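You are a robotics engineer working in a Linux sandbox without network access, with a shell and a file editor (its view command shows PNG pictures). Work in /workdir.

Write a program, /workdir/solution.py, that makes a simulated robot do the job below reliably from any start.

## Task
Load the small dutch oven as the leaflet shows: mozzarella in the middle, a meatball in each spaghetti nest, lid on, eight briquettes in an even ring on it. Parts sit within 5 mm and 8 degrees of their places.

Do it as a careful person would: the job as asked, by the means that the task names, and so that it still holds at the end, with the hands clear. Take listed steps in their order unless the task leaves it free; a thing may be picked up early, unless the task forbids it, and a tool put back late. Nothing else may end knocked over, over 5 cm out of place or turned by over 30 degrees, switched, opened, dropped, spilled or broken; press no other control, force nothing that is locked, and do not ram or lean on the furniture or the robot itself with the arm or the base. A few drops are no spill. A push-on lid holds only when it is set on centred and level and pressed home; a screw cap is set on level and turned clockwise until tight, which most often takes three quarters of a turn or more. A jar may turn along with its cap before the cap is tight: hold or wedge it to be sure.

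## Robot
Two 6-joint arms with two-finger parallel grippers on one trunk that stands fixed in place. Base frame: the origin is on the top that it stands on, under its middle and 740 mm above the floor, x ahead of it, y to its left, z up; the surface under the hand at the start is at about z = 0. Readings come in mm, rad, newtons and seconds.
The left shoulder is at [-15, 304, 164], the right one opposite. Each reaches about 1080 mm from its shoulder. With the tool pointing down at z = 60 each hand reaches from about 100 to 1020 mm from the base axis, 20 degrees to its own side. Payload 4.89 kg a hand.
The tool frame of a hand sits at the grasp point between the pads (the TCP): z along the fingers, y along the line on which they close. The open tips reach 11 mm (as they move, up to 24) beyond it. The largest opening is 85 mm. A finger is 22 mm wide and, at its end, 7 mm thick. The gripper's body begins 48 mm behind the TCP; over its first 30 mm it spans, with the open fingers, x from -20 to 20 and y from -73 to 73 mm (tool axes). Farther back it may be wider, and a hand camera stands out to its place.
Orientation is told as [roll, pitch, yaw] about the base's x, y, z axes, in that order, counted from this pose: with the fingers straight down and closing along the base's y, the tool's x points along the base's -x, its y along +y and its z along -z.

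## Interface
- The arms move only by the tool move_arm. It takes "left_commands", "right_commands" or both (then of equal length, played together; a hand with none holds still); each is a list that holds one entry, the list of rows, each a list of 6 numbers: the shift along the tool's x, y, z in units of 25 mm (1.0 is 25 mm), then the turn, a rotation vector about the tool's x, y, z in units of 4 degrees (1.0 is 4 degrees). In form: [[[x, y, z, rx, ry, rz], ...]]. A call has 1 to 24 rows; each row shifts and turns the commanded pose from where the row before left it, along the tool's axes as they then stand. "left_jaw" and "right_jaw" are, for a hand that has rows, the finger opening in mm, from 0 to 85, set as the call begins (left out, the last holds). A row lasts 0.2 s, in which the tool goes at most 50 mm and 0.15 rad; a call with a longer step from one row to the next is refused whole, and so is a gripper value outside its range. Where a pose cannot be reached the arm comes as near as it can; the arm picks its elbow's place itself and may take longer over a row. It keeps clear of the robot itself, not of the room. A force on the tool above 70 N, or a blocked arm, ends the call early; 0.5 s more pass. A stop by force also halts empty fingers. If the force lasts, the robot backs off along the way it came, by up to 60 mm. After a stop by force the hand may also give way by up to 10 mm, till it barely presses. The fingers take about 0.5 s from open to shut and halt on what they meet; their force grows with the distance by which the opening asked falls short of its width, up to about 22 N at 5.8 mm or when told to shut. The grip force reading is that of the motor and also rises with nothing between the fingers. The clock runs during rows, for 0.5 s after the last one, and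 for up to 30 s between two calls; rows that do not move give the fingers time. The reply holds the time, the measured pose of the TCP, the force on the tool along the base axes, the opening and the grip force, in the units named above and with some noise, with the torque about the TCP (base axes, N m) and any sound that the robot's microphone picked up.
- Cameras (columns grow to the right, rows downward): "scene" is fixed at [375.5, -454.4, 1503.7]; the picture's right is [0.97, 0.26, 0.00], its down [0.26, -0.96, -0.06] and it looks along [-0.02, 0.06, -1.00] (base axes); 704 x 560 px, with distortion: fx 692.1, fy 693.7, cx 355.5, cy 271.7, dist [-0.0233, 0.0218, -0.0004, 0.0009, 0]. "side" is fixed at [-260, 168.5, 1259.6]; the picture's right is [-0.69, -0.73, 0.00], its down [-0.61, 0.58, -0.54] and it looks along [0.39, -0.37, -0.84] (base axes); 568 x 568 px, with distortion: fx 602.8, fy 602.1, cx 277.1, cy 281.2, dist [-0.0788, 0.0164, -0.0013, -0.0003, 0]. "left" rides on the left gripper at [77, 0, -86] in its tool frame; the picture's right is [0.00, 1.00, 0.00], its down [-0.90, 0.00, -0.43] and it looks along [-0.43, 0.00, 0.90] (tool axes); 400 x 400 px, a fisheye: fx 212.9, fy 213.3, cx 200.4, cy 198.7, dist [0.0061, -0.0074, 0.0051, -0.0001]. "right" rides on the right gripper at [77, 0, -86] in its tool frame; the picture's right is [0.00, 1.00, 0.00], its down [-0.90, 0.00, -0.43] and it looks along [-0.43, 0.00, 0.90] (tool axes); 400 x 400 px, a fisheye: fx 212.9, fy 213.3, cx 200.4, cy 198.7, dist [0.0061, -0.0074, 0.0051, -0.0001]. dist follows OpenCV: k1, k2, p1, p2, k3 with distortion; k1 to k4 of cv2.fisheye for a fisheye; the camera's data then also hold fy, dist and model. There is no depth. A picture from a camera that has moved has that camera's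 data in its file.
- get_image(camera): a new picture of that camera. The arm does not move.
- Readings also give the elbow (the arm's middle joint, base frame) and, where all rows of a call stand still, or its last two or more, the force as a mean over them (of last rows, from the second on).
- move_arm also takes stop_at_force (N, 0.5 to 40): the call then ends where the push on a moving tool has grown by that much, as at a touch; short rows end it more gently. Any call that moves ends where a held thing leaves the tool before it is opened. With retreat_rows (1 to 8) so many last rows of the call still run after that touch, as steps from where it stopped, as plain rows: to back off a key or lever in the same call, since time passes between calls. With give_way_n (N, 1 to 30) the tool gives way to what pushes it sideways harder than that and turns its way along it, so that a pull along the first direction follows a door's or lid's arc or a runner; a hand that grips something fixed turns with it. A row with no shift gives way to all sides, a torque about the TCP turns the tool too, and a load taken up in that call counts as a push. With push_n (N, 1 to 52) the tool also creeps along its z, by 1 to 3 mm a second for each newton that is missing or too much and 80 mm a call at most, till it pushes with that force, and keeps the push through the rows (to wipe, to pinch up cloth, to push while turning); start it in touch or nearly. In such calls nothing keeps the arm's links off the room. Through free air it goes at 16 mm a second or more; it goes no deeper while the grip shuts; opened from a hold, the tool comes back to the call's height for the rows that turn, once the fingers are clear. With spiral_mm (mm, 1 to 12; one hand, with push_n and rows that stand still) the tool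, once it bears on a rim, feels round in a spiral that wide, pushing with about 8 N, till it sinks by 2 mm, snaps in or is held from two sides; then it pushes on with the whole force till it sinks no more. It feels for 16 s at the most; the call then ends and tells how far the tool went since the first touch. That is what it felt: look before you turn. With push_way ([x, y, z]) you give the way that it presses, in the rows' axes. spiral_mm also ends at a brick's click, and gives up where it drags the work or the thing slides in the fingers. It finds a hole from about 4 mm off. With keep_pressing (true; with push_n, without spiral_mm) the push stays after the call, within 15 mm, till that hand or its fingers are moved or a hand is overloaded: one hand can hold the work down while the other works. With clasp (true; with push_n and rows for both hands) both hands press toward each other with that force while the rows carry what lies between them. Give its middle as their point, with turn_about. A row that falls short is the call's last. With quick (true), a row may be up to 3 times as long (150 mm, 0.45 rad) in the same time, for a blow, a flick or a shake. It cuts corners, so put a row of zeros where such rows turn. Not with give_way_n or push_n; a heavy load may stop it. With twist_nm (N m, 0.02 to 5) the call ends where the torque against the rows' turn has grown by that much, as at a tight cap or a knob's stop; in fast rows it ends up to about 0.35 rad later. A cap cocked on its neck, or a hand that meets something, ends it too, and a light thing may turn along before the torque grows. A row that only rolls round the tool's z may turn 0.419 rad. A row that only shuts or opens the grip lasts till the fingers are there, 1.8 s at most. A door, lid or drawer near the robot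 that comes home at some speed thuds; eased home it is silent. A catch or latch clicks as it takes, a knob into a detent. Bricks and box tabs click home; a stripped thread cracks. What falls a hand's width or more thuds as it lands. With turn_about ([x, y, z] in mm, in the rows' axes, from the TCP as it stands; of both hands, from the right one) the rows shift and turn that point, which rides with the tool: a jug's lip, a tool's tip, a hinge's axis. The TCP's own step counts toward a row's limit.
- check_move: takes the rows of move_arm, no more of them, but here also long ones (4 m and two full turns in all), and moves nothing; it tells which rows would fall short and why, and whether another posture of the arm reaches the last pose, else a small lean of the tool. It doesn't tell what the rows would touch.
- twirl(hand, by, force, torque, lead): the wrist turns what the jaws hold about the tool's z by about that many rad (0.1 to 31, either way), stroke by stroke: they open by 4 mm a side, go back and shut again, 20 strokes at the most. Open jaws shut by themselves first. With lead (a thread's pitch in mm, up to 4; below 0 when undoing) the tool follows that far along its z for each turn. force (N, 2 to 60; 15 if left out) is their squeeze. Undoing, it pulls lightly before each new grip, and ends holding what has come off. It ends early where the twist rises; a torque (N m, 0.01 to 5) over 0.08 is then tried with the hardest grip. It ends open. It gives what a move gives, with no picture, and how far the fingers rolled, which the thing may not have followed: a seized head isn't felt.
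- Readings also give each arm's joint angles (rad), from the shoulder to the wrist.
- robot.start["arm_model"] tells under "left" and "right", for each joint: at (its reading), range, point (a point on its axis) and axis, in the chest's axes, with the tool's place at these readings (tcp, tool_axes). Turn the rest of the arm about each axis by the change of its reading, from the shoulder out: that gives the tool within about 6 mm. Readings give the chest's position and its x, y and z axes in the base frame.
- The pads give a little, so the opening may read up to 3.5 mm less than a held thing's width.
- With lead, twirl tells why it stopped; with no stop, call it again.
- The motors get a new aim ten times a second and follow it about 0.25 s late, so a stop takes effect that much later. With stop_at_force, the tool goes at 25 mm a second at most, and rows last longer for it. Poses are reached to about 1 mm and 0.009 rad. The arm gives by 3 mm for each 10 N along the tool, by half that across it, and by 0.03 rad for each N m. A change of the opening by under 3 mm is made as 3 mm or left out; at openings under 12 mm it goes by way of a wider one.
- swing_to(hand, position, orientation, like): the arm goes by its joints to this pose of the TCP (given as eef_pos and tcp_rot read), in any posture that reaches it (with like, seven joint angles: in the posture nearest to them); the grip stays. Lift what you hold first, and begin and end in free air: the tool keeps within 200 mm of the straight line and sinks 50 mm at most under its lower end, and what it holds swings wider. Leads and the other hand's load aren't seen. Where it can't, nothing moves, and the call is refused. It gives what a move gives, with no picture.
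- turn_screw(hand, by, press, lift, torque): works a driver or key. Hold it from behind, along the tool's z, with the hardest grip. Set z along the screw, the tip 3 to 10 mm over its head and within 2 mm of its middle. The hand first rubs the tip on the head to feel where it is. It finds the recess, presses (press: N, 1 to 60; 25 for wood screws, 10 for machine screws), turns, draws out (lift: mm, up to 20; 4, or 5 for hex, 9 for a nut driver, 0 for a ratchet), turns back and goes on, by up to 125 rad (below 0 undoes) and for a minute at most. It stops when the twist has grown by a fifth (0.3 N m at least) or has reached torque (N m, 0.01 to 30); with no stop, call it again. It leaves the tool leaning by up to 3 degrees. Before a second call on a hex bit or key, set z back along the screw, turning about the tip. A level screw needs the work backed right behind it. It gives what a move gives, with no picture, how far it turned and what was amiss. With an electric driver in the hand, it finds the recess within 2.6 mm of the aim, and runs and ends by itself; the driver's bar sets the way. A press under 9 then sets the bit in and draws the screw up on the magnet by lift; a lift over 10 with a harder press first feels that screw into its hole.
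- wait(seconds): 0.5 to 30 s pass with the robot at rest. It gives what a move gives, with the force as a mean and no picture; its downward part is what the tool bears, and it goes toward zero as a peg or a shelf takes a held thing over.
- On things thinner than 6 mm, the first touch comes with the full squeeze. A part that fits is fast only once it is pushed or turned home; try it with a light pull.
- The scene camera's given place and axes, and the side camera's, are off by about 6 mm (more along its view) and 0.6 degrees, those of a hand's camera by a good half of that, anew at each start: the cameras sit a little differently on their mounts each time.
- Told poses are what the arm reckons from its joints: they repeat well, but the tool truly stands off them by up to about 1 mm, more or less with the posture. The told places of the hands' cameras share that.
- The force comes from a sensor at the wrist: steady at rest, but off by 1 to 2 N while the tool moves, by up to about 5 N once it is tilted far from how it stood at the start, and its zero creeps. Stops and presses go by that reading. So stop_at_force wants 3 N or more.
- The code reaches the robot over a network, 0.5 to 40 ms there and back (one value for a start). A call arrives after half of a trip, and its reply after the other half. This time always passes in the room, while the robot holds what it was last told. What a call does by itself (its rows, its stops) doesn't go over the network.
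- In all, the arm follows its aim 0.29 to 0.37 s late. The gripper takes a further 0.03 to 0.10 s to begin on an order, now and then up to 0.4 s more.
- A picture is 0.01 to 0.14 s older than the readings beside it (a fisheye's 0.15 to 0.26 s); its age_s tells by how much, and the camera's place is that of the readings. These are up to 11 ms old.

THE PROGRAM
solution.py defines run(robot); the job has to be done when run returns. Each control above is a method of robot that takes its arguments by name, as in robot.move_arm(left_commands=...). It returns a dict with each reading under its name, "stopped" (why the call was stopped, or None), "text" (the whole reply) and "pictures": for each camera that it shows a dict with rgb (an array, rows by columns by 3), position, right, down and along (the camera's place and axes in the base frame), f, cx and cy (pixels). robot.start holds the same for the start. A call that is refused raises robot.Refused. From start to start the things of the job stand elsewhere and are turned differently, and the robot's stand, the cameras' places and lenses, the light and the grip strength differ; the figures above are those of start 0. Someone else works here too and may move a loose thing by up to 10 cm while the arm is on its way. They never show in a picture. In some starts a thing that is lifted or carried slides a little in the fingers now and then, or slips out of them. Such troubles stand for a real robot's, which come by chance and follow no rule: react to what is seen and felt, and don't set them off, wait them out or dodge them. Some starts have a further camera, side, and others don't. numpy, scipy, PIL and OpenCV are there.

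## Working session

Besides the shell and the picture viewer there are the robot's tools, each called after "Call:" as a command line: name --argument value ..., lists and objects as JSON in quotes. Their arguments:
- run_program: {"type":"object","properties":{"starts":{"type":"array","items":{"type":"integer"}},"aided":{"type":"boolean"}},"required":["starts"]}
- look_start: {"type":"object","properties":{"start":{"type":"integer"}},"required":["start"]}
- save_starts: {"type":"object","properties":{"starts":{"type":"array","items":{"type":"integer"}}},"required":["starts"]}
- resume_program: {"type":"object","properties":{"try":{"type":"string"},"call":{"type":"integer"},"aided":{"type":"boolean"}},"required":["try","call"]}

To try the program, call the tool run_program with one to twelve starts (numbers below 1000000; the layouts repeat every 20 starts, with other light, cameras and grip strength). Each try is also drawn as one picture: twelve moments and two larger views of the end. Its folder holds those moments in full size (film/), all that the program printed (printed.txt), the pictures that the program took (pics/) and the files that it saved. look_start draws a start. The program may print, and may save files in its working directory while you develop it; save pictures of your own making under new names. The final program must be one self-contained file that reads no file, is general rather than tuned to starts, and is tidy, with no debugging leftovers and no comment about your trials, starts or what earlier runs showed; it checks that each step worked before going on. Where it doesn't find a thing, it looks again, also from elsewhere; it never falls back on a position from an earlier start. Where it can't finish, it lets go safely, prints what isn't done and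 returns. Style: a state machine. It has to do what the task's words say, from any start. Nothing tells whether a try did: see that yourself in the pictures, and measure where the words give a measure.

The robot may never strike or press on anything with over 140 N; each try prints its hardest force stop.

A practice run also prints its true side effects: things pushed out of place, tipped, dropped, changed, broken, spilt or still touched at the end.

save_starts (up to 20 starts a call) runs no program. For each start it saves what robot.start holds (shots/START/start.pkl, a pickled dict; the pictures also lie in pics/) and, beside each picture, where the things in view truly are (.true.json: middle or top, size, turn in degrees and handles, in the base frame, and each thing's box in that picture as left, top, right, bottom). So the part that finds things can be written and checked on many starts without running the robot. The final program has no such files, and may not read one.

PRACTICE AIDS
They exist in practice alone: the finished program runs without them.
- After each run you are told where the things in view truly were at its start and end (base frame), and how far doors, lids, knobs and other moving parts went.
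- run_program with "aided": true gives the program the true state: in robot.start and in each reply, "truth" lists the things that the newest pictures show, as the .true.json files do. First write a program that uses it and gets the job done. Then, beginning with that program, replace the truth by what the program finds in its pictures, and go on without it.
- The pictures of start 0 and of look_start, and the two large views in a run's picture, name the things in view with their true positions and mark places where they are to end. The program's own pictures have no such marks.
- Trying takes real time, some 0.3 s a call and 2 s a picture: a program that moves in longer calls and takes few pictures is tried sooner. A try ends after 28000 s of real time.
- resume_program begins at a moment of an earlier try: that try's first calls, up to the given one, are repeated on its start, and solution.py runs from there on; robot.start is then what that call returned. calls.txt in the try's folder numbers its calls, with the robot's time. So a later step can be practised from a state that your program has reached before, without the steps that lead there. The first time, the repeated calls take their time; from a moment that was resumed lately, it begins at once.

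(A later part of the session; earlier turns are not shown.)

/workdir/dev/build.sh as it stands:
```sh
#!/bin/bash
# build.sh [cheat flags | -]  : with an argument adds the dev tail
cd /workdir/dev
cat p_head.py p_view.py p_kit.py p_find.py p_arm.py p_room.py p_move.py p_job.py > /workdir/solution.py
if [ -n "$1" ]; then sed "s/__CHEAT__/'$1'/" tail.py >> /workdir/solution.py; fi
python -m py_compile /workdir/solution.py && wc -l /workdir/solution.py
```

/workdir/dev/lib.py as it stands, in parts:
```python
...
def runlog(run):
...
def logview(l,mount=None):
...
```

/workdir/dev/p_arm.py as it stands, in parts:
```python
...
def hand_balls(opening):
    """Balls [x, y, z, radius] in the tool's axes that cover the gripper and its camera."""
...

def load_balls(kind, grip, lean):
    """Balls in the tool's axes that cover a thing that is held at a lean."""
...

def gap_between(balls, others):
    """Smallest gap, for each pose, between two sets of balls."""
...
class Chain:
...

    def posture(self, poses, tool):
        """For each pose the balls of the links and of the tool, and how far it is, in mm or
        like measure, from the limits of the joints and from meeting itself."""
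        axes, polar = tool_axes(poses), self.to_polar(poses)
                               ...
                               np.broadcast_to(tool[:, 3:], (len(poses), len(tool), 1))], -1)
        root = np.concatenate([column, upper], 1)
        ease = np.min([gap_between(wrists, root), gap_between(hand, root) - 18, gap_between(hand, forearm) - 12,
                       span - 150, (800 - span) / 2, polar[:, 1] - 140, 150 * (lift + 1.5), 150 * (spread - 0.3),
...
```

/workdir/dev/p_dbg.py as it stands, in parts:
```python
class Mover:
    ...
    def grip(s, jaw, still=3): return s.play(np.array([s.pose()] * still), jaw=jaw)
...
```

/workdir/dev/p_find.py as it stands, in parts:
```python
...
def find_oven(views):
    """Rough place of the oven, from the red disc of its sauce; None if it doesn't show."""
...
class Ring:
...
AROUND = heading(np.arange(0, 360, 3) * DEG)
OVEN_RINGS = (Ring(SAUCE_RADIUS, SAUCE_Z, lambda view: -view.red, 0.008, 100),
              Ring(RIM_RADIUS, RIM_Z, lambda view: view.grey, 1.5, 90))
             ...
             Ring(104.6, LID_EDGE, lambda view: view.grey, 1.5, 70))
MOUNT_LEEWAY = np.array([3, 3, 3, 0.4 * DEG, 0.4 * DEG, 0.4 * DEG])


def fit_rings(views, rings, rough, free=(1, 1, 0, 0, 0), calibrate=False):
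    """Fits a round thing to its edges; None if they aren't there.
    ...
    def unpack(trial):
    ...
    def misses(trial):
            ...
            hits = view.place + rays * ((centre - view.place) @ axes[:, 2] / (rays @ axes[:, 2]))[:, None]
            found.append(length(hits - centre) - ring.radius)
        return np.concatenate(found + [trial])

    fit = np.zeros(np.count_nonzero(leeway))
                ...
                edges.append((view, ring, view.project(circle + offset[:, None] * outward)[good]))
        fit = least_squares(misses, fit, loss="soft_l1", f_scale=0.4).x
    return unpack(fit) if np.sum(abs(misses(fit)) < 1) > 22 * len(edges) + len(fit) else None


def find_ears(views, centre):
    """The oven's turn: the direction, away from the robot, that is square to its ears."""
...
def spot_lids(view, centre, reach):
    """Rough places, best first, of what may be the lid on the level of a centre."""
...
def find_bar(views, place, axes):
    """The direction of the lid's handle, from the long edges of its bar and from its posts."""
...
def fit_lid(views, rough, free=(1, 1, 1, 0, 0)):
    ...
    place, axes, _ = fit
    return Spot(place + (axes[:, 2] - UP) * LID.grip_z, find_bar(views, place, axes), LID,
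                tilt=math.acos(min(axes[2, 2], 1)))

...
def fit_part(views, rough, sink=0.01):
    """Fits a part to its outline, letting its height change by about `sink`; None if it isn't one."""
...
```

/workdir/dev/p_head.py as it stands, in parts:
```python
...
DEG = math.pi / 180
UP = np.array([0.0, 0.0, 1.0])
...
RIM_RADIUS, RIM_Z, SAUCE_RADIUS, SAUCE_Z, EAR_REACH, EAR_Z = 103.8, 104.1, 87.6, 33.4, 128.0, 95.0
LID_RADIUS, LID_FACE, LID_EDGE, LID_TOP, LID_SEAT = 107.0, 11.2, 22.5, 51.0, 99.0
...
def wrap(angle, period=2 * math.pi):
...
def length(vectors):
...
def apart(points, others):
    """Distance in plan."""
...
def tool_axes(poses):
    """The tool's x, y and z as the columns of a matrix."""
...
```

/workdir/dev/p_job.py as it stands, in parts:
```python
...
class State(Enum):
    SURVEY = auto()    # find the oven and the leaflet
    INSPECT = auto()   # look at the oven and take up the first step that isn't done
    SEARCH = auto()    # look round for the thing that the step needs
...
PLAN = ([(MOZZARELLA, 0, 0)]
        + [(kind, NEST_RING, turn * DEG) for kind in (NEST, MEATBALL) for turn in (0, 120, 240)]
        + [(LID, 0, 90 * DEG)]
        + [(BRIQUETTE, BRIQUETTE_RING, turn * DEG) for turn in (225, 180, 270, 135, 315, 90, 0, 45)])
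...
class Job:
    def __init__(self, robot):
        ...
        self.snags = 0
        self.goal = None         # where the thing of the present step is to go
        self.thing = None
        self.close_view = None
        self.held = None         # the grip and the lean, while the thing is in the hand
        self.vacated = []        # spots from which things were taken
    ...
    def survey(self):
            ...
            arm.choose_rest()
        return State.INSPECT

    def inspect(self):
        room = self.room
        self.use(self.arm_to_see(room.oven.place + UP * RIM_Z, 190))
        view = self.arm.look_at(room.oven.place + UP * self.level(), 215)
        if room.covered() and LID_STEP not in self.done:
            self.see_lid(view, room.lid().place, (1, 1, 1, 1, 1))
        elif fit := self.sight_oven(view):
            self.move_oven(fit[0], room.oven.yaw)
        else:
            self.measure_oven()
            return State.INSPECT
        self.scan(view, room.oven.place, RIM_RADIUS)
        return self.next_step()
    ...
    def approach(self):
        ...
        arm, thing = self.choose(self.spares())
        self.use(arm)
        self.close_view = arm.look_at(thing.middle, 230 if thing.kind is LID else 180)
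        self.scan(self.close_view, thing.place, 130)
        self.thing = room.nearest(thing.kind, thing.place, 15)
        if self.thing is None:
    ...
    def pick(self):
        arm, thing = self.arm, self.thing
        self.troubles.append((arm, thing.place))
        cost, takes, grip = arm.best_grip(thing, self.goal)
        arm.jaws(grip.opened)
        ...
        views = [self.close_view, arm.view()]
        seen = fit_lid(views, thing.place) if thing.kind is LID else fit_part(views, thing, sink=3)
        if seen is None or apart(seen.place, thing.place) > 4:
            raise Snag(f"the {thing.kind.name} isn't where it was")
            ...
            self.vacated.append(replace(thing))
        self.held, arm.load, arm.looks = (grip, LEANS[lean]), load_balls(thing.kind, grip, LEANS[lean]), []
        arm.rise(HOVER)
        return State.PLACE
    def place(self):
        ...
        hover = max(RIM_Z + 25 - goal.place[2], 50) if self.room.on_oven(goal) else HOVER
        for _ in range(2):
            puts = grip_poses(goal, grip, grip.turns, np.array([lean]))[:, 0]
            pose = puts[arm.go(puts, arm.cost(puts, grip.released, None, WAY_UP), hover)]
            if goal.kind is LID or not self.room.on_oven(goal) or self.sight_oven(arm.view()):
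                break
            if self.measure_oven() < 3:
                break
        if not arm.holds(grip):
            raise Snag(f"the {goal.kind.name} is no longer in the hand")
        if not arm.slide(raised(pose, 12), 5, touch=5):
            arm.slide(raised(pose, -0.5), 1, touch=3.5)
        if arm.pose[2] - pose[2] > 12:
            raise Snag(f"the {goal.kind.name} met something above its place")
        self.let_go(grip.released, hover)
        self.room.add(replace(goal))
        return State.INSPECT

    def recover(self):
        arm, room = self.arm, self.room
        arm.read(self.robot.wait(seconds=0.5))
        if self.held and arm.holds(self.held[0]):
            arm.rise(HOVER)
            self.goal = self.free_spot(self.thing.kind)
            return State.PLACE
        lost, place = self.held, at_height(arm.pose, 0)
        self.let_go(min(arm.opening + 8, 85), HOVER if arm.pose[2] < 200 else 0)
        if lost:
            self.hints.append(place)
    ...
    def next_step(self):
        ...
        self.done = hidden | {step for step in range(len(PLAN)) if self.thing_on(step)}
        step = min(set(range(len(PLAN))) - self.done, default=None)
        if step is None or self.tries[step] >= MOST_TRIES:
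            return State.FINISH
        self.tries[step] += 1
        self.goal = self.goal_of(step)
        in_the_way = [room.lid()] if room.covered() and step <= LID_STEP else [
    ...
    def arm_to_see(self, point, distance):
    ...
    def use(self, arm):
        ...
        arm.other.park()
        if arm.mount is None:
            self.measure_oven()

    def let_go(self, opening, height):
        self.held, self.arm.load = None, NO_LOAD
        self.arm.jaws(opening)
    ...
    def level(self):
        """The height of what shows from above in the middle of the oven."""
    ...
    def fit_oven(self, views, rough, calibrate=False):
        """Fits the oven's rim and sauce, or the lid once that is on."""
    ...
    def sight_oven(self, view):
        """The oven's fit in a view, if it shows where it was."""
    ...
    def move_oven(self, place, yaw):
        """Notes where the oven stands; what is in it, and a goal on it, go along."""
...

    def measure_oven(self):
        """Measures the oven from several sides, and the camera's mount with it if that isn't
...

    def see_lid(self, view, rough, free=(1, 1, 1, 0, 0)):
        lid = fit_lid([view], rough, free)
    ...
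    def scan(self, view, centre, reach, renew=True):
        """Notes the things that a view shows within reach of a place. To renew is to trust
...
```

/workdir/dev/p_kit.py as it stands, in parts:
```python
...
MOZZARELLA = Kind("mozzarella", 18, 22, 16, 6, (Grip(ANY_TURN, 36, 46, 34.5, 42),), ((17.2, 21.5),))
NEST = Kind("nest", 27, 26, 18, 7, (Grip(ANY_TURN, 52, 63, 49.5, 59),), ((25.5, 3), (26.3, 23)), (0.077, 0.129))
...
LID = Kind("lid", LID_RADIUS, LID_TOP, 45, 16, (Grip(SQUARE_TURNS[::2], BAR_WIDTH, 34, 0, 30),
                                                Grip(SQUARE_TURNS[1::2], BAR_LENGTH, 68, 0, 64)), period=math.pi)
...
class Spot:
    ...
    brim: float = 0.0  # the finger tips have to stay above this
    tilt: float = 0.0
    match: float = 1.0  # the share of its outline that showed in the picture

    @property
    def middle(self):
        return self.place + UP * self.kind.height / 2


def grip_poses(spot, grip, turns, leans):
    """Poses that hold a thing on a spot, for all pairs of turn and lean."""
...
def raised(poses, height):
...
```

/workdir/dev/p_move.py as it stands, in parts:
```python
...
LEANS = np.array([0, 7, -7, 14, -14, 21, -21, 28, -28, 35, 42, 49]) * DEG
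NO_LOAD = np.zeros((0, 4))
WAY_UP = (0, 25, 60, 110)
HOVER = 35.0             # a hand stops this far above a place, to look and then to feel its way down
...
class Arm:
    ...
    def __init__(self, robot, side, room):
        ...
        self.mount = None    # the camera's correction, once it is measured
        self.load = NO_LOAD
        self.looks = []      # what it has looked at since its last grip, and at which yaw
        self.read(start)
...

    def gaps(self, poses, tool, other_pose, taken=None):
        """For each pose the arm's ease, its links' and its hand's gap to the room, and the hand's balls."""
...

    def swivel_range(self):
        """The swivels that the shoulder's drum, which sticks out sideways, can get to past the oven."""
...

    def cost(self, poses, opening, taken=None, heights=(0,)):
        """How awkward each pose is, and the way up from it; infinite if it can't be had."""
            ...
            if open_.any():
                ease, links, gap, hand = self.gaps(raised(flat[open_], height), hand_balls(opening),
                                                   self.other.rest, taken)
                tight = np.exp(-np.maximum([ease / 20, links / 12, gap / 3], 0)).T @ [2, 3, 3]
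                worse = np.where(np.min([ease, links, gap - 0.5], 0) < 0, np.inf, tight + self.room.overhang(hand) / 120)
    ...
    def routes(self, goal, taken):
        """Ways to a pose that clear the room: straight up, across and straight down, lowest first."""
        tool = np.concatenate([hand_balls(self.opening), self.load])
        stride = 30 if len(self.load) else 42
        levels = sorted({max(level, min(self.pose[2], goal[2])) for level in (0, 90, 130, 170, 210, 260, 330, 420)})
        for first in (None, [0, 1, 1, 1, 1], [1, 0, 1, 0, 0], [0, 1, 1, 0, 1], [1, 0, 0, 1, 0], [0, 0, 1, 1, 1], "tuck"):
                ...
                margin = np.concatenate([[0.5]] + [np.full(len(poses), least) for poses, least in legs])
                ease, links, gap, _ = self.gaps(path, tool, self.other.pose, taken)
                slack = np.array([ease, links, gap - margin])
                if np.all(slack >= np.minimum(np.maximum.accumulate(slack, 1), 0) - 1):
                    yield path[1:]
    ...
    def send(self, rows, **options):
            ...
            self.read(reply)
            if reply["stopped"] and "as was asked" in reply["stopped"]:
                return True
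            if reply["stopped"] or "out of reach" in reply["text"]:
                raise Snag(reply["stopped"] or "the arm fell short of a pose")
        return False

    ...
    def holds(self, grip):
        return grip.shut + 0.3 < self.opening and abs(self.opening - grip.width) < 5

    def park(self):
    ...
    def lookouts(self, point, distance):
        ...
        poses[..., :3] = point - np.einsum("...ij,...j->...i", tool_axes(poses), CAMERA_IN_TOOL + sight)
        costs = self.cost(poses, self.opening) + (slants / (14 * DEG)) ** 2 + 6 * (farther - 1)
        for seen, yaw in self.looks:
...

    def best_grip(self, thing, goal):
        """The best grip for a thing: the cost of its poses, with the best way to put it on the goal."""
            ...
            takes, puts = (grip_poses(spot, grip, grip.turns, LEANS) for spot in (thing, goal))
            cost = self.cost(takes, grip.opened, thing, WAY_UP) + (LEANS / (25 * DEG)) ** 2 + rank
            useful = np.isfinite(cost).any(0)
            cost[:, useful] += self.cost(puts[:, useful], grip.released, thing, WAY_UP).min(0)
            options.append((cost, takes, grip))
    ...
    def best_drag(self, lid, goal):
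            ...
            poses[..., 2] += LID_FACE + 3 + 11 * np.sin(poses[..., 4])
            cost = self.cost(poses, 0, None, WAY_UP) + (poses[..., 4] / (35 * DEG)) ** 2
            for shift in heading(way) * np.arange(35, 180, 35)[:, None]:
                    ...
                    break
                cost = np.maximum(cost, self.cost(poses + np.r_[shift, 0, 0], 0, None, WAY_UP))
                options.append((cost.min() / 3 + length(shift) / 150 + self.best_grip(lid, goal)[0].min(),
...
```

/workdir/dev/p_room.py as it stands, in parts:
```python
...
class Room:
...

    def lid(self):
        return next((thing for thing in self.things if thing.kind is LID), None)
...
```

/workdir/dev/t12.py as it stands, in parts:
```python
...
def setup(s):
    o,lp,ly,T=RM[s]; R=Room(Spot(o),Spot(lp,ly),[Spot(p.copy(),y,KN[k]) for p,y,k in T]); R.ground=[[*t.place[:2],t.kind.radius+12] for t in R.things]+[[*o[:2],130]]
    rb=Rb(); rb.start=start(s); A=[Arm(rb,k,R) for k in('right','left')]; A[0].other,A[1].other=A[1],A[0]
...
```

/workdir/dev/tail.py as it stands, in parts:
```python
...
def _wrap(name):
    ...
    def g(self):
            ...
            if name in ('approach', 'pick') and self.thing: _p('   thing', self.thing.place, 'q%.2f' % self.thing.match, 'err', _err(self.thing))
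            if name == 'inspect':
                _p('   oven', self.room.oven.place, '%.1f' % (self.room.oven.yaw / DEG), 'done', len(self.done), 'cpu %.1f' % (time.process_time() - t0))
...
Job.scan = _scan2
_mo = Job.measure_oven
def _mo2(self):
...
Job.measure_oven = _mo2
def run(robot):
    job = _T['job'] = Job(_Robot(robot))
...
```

```bash
cd /workdir/dev && python - <<'EOF'
def sub(f,a,b,n=1):
    s=open(f).read(); assert a in s,(f,a); open(f,'w').write(s.replace(a,b) if n==0 else s.replace(a,b,n))
def between(f,a,b,new):
    s=open(f).read(); i=s.index(a); j=s.index(b,i); open(f,'w').write(s[:i]+new+s[j:])
f='p_arm.py'
between(f,'def load_balls(','def gap_between(','''def load_balls(kind):
    """Balls, from the TCP and along the base's axes, that cover a thing in the hand."""
    if kind is LID:
        return np.array([[*(way[:2] * 95), -41, 13] for way in AROUND[::5]] + [[0, 0, -41, 13]])
    return np.array([[0.0, 0, -15, 22]] if kind else np.zeros((0, 4)))


''')
sub(f,'''    def posture(self, poses, tool):
        """For each pose the balls of the links and of the tool, and how far it is, in mm or
        like measure, from the limits of the joints and from meeting itself."""''','''    def posture(self, poses, tool, load):
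        """For each pose the balls of the links and those of the tool and its load, and how far the
        arm is, in mm or like measure, from the limits of the joints and from meeting itself."""''')
sub(f,'''        root = np.concatenate([column, upper], 1)
''','''        hand = np.concatenate([hand, poses[:, None, :4] * [1, 1, 1, 0] + load], 1)
        root = np.concatenate([column, upper], 1)
''')
f='p_move.py'
sub(f,'NO_LOAD = np.zeros((0, 4))\n','')
sub(f,'        self.load = NO_LOAD\n','        self.load = None     # the kind of thing that is in the hand\n')
between(f,'    def gaps(','    def swivel_range(','''    def gaps(self, poses, opening, load, other_pose):
        """For each pose the arm's ease, its links' gap to the room, and the balls of the hand and of its load."""
        tool = hand_balls(opening)
        links, hand, ease = self.chain.posture(poses, tool, load_balls(load))
        hand, carried = hand[:, :len(tool)], hand[:, len(tool):]
        other = np.concatenate(self.other.chain.posture(other_pose[None], hand_balls(85)[:10], load_balls(None))[:2], 1)
        between = gap_between(np.concatenate([links, hand[:, :10], carried], 1), other) - 20
        return np.minimum(ease, between), self.room.gap(links[:, 3:]) - 6, hand, carried

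''')
sub(f,'def cost(self, poses, opening, taken=None, heights=(0,)):','def cost(self, poses, opening, heights=(0,), taken=None, load=None):')
sub(f,'''                ease, links, gap, hand = self.gaps(raised(flat[open_], height), hand_balls(opening),
                                                   self.other.rest, taken)
''','''                ease, links, hand, _ = self.gaps(raised(flat[open_], height), opening, load, self.other.rest)
                gap = self.room.free(hand, taken)
''')
sub(f,'''        tool = np.concatenate([hand_balls(self.opening), self.load])
        stride = 30 if len(self.load) else 42
''','''        stride = 30 if self.load else 42
''')
sub(f,'''                ease, links, gap, _ = self.gaps(path, tool, self.other.pose, taken)
                slack = np.array([ease, links, gap - margin])
''','''                ease, links, *balls = self.gaps(path, self.opening, self.load, self.other.pose)
                slack = np.array([ease, links, self.room.free(np.concatenate(balls, 1), taken) - margin])
''')
sub(f,'''            if reply["stopped"] and "as was asked" in reply["stopped"]:
                return True
            if reply["stopped"] or "out of reach" in reply["text"]:
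                raise Snag(reply["stopped"] or "the arm fell short of a pose")
''','''            stopped = reply["stopped"] or ""
            if "left the tool" in stopped:
                self.load = None
            if "as was asked" in stopped:
                return True
            if stopped or "out of reach" in reply["text"]:
                raise Snag(stopped or "the arm fell short of a pose")
''')
sub(f,'''        return grip.shut + 0.3 < self.opening and abs(self.opening - grip.width) < 5
''','''        return self.squeeze > 0.7 and abs(self.opening - grip.width) < 5
''')
sub(f,'costs = self.cost(poses, self.opening) +','costs = self.cost(poses, self.opening, load=self.load) +')
sub(f,'self.cost(takes, grip.opened, thing, WAY_UP)','self.cost(takes, grip.opened, WAY_UP, thing, thing.kind)')
sub(f,'self.cost(puts[:, useful], grip.released, thing, WAY_UP)','self.cost(puts[:, useful], grip.released, WAY_UP, thing, thing.kind)')
sub(f,'self.cost(poses, 0, None, WAY_UP)','self.cost(poses, 0, WAY_UP)')
sub(f,'self.cost(poses + np.r_[shift, 0, 0], 0, None, WAY_UP)','self.cost(poses + np.r_[shift, 0, 0], 0, WAY_UP)')
sub(f,'''    def best_grip(self''','''    def levelled(self, pose, lid, goal):
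        """The pose, near the one given, that puts the lid on its goal as it now hangs in the fingers."""
        normal = lid.axis @ self.axes
        pose = np.r_[pose[:4], math.atan2(normal[0], -normal[2])]
        handle = (lid.place + UP * LID.grip_z - self.pose[:3]) @ self.axes
        pose[:3] = goal.place + UP * LID.grip_z - tool_axes(pose) @ handle
        return pose

    def best_grip(self''')
f='p_room.py'
sub(f,'''    def lid(self):''','''    def free(self, balls, taken):
        return np.minimum(self.gap(balls, taken), self.unknown_gap(balls))

    def lid(self):''')
f='p_kit.py'
sub(f,'    tilt: float = 0.0\n','    axis: np.ndarray = field(default_factory=UP.copy)\n')
sub(f,'''    @property
    def middle(self):''','''    @property
    def tilt(self):
        return math.acos(min(self.axis[2], 1))

    @property
    def middle(self):''')
f='p_find.py'
sub(f,'''find_bar(views, place, axes), LID,
                tilt=math.acos(min(axes[2, 2], 1)))''','''find_bar(views, place, axes), LID, axis=axes[:, 2])''')
sub(f,'''            found.append(length(hits - centre) - ring.radius)
        return np.concatenate(found + [trial])
''','''            found.append(length(hits - centre) - ring.radius)
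        return found
''')
sub(f,'fit = least_squares(misses, fit, loss="soft_l1", f_scale=0.4).x','fit = least_squares(lambda trial: np.concatenate(misses(trial) + [trial]), fit, loss="soft_l1", f_scale=0.4).x')
sub(f,'''    return unpack(fit) if np.sum(abs(misses(fit)) < 1) > 22 * len(edges) + len(fit) else None
''','''    hits = np.reshape([np.sum(abs(miss) < 1) for miss in misses(fit)], (len(views), len(rings)))
    return unpack(fit) if hits.mean(1).min() > 22 else None
''')
f='p_job.py'
sub(f,'''    INSPECT = auto() ''','''    MEASURE = auto()   # measure the oven's place and turn, and the mount of the hand's camera
    INSPECT = auto() ''')
sub(f,'''        self.goal = None         # where the thing of the present step is to go
''','''        self.step = None
        self.goal = None         # where the thing of the present step is to go
        self.sure = False        # whether the oven has been measured since the last grip
''')
sub(f,'''        return State.INSPECT

    def inspect(self):
        room = self.room
        self.use(self.arm_to_see(room.oven.place + UP * RIM_Z, 190))
''','''        return State.MEASURE

    def measure(self):
        room, views = self.room, []
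        if not self.held:
            self.use(self.arm_to_see(room.oven.place + UP * RIM_Z, 190))
        arm, self.sure = self.arm, False
        calibrate = arm.mount is None
        for distance, aside in ((340, 0), (190, 0), (250, 70), (250, -70)) if calibrate else ((300, 0), (215, 0)):
            views.append(arm.look_at(room.oven.place + [0, aside, (self.level() + RIM_Z) / 2], distance))
            fit = self.fit_oven(views, room.oven.place, calibrate)
            if fit is None and self.spot_oven(views[-1]):
                return State.INSPECT
            if fit is None:
                raise Snag("the oven isn't where it was")
            self.move_oven(fit[0], room.oven.yaw)
        self.move_oven(fit[0], room.oven.yaw + wrap(find_ears(views, fit[0]) - room.oven.yaw, math.pi))
        self.sure, self.lost_oven = True, False
        if calibrate:
            arm.mount = fit[2]
            for view in views:
                self.scan(view, room.oven.place, 480, renew=False)
        return State.PLACE if self.held else State.INSPECT

    def inspect(self):
        room = self.room
        self.use(self.arm_to_see(room.oven.place + UP * RIM_Z, 190))
        if self.arm.mount is None or (self.lost_oven and not self.lid_astray()):
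            return State.MEASURE
''')
sub(f,'''        if room.covered() and LID_STEP not in self.done:
            self.see_lid(view, room.lid().place, (1, 1, 1, 1, 1))
''','''        if self.lid_astray():
            if not any(self.see_lid(view, place, ANY_WAY) for place in
                       [room.lid().place, *spot_lids(view, room.lid().place, 130)]):
                room.things.remove(room.lid())
                raise Snag("the lid isn't on the oven")
''')
sub(f,'''            self.measure_oven()
            return State.INSPECT
''','''            return State.MEASURE
''')
sub(f,'''        self.held = None         # the grip''','''        self.lost_oven = False
        self.held = None         # the grip''')
sub(f,'''        self.use(arm)
        self.close_view''','''        self.use(arm)
        if arm.mount is None:
            return State.MEASURE
        self.close_view''')
sub(f,'''        self.troubles.append((arm, thing.place))
''','''        self.tries[self.step] += 1
        self.troubles.append((arm, thing.place))
''')
sub(f,'''        seen = fit_lid(views, thing.place) if thing.kind is LID else fit_part(views, thing, sink=3)
''','''        seen = fit_lid(views, thing.place, ANY_WAY) if thing.kind is LID else fit_part(views, thing, sink=3)
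''')
sub(f,'''        self.held, arm.load, arm.looks = (grip, LEANS[lean]), load_balls(thing.kind, grip, LEANS[lean]), []
''','''        self.held, self.sure, arm.load, arm.looks = (grip, LEANS[lean]), False, thing.kind, []
''')
between(f,'        for _ in range(2):\n            puts','        self.let_go(grip.released, hover)','''        puts = grip_poses(goal, grip, grip.turns, np.array([lean]))[:, 0]
        pose = puts[arm.go(puts, arm.cost(puts, grip.released, WAY_UP, load=goal.kind), hover)]
        view = arm.view()
        if not arm.holds(grip):
            raise Snag(f"the {goal.kind.name} is no longer in the hand")
        if goal.kind is LID:
            lid = fit_lid([view], goal.place + UP * hover, ANY_WAY)
            if lid and (lid.tilt > 2 * DEG or apart(lid.place, goal.place) > 2.5):
                pose = arm.levelled(pose, lid, goal)
                arm.slide(raised(pose, hover), 5)
        elif self.room.on_oven(goal) and not (self.sure or self.sight_oven(view)):
            return State.MEASURE
        if not arm.slide(raised(pose, 12), 5, touch=6):
            arm.slide(raised(pose, -3 if goal.kind is LID else -0.5), 1, touch=9 if goal.kind is LID else 3.5)
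        if arm.pose[2] - pose[2] > 12 and self.room.on_oven(goal):
            raise Snag(f"the {goal.kind.name} met something above its place")
''')
sub(f,'''        if self.held and arm.holds(self.held[0]):
            arm.rise(HOVER)
''','''        if arm.load and arm.holds(self.held[0]):
            arm.rise(HOVER)
''')
sub(f,'''        if self.held and arm.holds(self.held[0]):
            arm.slide(''','''        if arm.load:
            arm.slide(''')
sub(f,'''        self.let_go(min(arm.opening + 8, 85), HOVER if arm.pose[2] < 200 else 0)
''','''        if lost or arm.opening < 80:
            self.let_go(min(arm.opening + 8, 85), HOVER)
''')
sub(f,'''        step = min(set(range(len(PLAN))) - self.done, default=None)
''','''        step = self.step = min(set(range(len(PLAN))) - self.done, default=None)
''')
sub(f,'''        self.tries[step] += 1
        self.goal =''','''        self.goal =''')
sub(f,'''        if arm.mount is None:
            self.measure_oven()
''','')
sub(f,'self.held, self.arm.load = None, NO_LOAD','self.held = self.arm.load = None')
between(f,'    def measure_oven(self):','    def see_lid(','''    def spot_oven(self, view):
        """Notes the rough place at which a view shows the oven. True if, instead, it shows the
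        lid lying astray on it."""
        room, self.lost_oven = self.room, True
        lids = spot_lids(view, room.oven.place + UP * LID_SEAT, 130)
        for guess in lids if LID_STEP in self.done else [find_oven([view])]:
            if guess is not None and (fit := self.fit_oven([view], guess, self.arm.mount is None)):
                self.move_oven(fit[0], room.oven.yaw)
                return False
        return not (room.lid() or self.held) and any(self.see_lid(view, place, ANY_WAY) for place in lids)

    def lid_astray(self):
        return self.room.covered() and LID_STEP not in self.done

''')
sub('p_find.py','''MOUNT_LEEWAY =''','''ANY_WAY = (1, 1, 1, 1, 1)
MOUNT_LEEWAY =''')
f='tail.py'
between(f,'_mo = Job.measure_oven','def run(robot):','')
sub(f,'''            if name == 'inspect':''','''            if name == 'measure': _p('   measured oven', self.room.oven.place, '%.1f' % (self.room.oven.yaw / DEG), 'mount', self.arm.mount is not None and np.r_[self.arm.mount[:3], self.arm.mount[3:] / DEG].round(2).tolist())
            if name == 'survey' and 'h' in CHEAT and apart(self.room.oven.place, [324, -250]) < 20:
                for k in (MOZZARELLA, NEST): object.__setattr__(k.grips[0], 'shut', 20)
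            if name == 'inspect':''')
sub(f,'''def run(robot):''','''_fl = fit_lid
def fit_lid(views, rough, free=(1, 1, 1, 0, 0)):
    r = _fl(views, rough, free)
    if _T['state'] in ('place', 'pick'): _p('   lid fit', r and (r.place, round(r.tilt / DEG, 1), round(r.yaw / DEG, 1)), [(t['centre'], t['tilt'], t['yaw']) for t in _true(LID)])
    return r
_sv = Arm.view
def _view(self):
    v = _sv(self); j = _T['job']
    if self.load and self.load is not LID and _true(self.load):
        t = min(_true(self.load), key=lambda t: length(np.array(t['centre']) - self.pose[:3])); pose = grip_poses(Spot(np.zeros(3), 0, self.load), j.held[0], [0], np.array([j.held[1]]))[0, 0]
        _p('   in hand', (np.array(t['centre']) - self.pose[:3]) @ self.axes - (UP * self.load.height / 2 - pose[:3]) @ tool_axes(pose), 'tilt', t['tilt'], 'yaw %.0f' % (wrap(t['yaw'] * DEG - self.pose[3], math.pi / 2) / DEG) if self.load.period else '')
    return v
Arm.view = _view
def run(robot):''')
EOF
sed -i 's/R.ground=\[\[\*t.place/R.ground=[[*t.place/' t12.py; python t12.py 13 5 0 2>&1 | tail; ./build.sh bh
```

```text
13 [-60, 60] mo:-,l2.3/21 ne:r7.0/49,l1.2/14 ne:r0.9/-14,l0.8/7 ne:r0.6/0,l0.5/0 me:r4.0/-28,l2.6/21 me:r2.4/-14,l2.3/14 me:r2.2/-7,l2.1/7 li:r0.3/7,- br:r0.9/-7,l0.6/0 br:r1.6/0,l1.7/0 br:r1.5/0,l1.7/0 br:r1.6/0,l1.7/0 br:r2.2/-7,l1.6/0 br:r1.7/0,l1.8/0 br:r1.5/0,l1.5/0 br:r1.6/0,l1.6/0 3.6
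5 [-60, 60] mo:-,l2.6/28 ne:r8.0/49,l1.3/-14 ne:-,l1.2/14 ne:r1.7/-14,l0.9/14 me:-,l3.3/28 me:-,l3.0/-21 me:r4.2/-28,l2.7/14 li:r1.7/21,- br:r1.8/14,l0.6/0 br:r2.3/7,l1.7/0 br:r1.6/0,l1.7/0 br:r1.6/0,l1.7/0 br:-,l1.6/0 br:r3.1/-14,l1.5/0 br:r2.4/-7,l1.6/0 br:r2.0/-7,l1.6/0 2.7
0 [-42, 60] mo:r0.8/-7,l1.6/14 ne:r0.5/0,l2.2/7 ne:r1.1/-7,l2.7/-14 ne:r1.3/14,l2.6/-21 me:r2.1/7,l2.5/14 me:r2.2/7,l2.7/-14 me:r2.4/-14,l3.5/-21 li:-,- br:r0.7/0,l2.7/14 br:r1.7/0,l2.1/0 br:r1.8/0,l2.2/-7 br:r2.1/7,l3.9/14 br:r2.9/21,- br:-,- br:r2.7/14,- br:r2.0/0,l5.7/42 3.6
1494 /workdir/solution.py
```

```bash
cd /workdir/dev && cat > t23.py <<'EOF'
from lib import *
np.set_printoptions(precision=2,suppress=True,linewidth=200)
L=runlog('011')
for seq in ([0,1,2,3],[5,6],[9,10],[20,21],[24,25,26,27],[31,32],[41,42,43,44]):
    V=[]; place=np.array([324,-100.,0])
    for i in seq:
        V.append(logview(L[i],np.zeros(6))); f=fit_rings(V,OVEN_RINGS,place,calibrate=True)
        print(i,f and (f[0],f[2][:3],f[2][3:]/DEG)); place=f[0] if f else place
EOF
python t23.py
```

```text
0 (array([323.37, -96.77,   0.  ]), array([-0.02, -0.21,  1.65]), array([0.08, 0.44, 0.03]))
1 (array([325.8 , -99.47,   0.  ]), array([-7.45, -8.87, -0.06]), array([-1.83,  1.24,  0.04]))
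2 (array([ 324.11, -100.06,    0.  ]), array([-1.13, -3.04,  1.19]), array([-0.54,  0.09,  0.04]))
3 (array([ 324.12, -100.01,    0.  ]), array([-1.84, -3.16,  1.1 ]), array([-0.57,  0.23,  0.09]))
5 (array([ 308.94, -106.86,    0.  ]), array([ 0.04, -0.2 ,  4.78]), array([ 2.64, -0.18, -0.02]))
6 (array([ 325.78, -100.19,    0.  ]), array([ 1.14, -4.05,  2.82]), array([-0.91,  0.77,  0.04]))
9 (array([330.  , -86.88,   0.  ]), array([ 0.05, -0.32,  4.29]), array([-2.03, -0.52, -0.04]))
10 (array([325.82, -99.76,   0.  ]), array([ 8.35, -0.19,  3.91]), array([-0.13, -0.69, -0.03]))
20 (array([320.81, -95.67,   0.  ]), array([-0.03, -0.26,  3.98]), array([-0.43,  1.95,  0.03]))
21 (array([ 325.62, -100.4 ,    0.  ]), array([ 5.71, -0.51,  3.69]), array([-0.22, -0.15, -0.03]))
24 (array([316.11, -96.71,   0.  ]), array([-0.04, -0.29,  4.68]), array([-0.66,  2.47,  0.03]))
25 (array([325.74, -99.6 ,   0.  ]), array([ 4.08, -4.05,  3.28]), array([-0.83,  0.11, -0.16]))
26 (array([ 324.91, -100.55,    0.  ]), array([3.5 , 1.5 , 4.44]), array([ 0.28,  0.45, -0.61]))
27 (array([ 324.99, -100.34,    0.  ]), array([ 3.51, -0.12,  4.03]), array([-0.05,  0.7 , -1.73]))
31 (array([ 305.54, -103.28,    0.  ]), array([ 0.03, -0.19,  4.82]), array([ 3.  , -0.36, -0.03]))
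32 (array([ 325.2 , -100.97,    0.  ]), array([5.36, 0.12, 3.81]), array([-0.1 ,  0.  , -0.11]))
41 (array([316.73, -91.23,   0.  ]), array([ 0.03, -0.21,  4.45]), array([ 1.51, -0.37, -0.03]))
42 (array([326.28, -99.13,   0.  ]), array([-2.65,  8.31,  5.49]), array([1.64, 1.78, 0.03]))
43 (array([ 325.13, -100.6 ,    0.  ]), array([-1.56,  0.29,  3.82]), array([0.06, 1.37, 0.09]))
44 (array([ 325.01, -100.52,    0.  ]), array([0.01, 1.2 , 4.02]), array([0.23, 0.72, 1.61]))
```

```bash
cd /workdir/dev && python - <<'EOF'
def sub(f,a,b,n=1):
    s=open(f).read(); assert a in s,(f,a); open(f,'w').write(s.replace(a,b) if n==0 else s.replace(a,b,n))
f='p_find.py'
sub(f,'fit = least_squares(lambda trial: np.concatenate(misses(trial) + [trial]), fit, loss="soft_l1", f_scale=0.4).x','fit = least_squares(lambda trial: np.r_[soften(np.concatenate(misses(trial))), trial], fit).x')
sub(f,'def fit_rings(','''def soften(misses):
    """Takes the weight off large misses."""
    return misses / np.sqrt((np.hypot(1, misses / 0.4) + 1) / 2)


def fit_rings(''')
EOF
python t23.py && ./build.sh bh
```

```text
0 (array([322.71, -98.37,   0.  ]), array([-0.01, -0.34,  1.59]), array([0.17, 0.17, 0.04]))
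1 (array([324.57, -99.76,   0.  ]), array([-3.7 , -4.24,  0.73]), array([-0.83,  0.55,  0.12]))
2 (array([ 324.05, -100.04,    0.  ]), array([-1.11, -2.58,  1.28]), array([-0.45,  0.08,  0.03]))
3 (array([324.11, -99.99,   0.  ]), array([-1.76, -2.75,  1.17]), array([-0.48,  0.22,  0.08]))
5 (array([ 317.98, -107.14,    0.  ]), array([ 0.06, -0.78,  3.68]), array([ 0.99, -0.22, -0.05]))
6 (array([ 325.44, -100.45,    0.  ]), array([ 2.58, -2.61,  3.13]), array([-0.61,  0.47,  0.11]))
9 (array([330.16, -94.63,   0.  ]), array([ 0.05, -0.87,  3.82]), array([-0.89, -0.2 , -0.04]))
10 (array([ 325.44, -100.01,    0.  ]), array([ 6.08, -0.08,  3.79]), array([-0.09, -0.22, -0.04]))
20 (array([ 327.19, -100.59,    0.  ]), array([ 0.01, -0.78,  3.59]), array([-0.37,  0.55,  0.12]))
21 (array([ 325.41, -100.37,    0.  ]), array([ 4.7 , -0.27,  3.68]), array([-0.16,  0.04,  0.  ]))
24 (array([326.92, -96.54,   0.  ]), array([ 0.01, -0.9 ,  3.91]), array([-0.84,  0.56,  0.12]))
25 (array([325.66, -99.74,   0.  ]), array([ 3.93, -3.77,  3.4 ]), array([-0.8 ,  0.16, -0.12]))
26 (array([ 325.03, -100.5 ,    0.  ]), array([3.76, 0.62, 4.22]), array([ 0.07,  0.31, -0.23]))
27 (array([ 325.03, -100.44,    0.  ]), array([ 3.33, -0.04,  3.99]), array([-0.08,  0.42, -0.3 ]))
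31 (array([ 316.5 , -105.47,    0.  ]), array([ 0.04, -0.8 ,  3.84]), array([ 0.99, -0.24, -0.05]))
32 (array([ 325.2 , -100.82,    0.  ]), array([4.78, 0.04, 3.72]), array([-0.11,  0.11, -0.08]))
41 (array([317.83, -96.03,   0.  ]), array([ 0.02, -0.82,  3.84]), array([ 0.58, -0.17, -0.04]))
42 (array([325.31, -99.73,   0.  ]), array([0.37, 3.95, 4.51]), array([0.79, 1.03, 0.22]))
43 (array([ 324.97, -100.58,    0.  ]), array([-0.6 ,  0.08,  3.73]), array([0.01, 1.13, 0.32]))
44 (array([ 324.89, -100.52,    0.  ]), array([0.12, 0.66, 3.82]), array([0.13, 0.96, 0.46]))
1499 /workdir/solution.py
```

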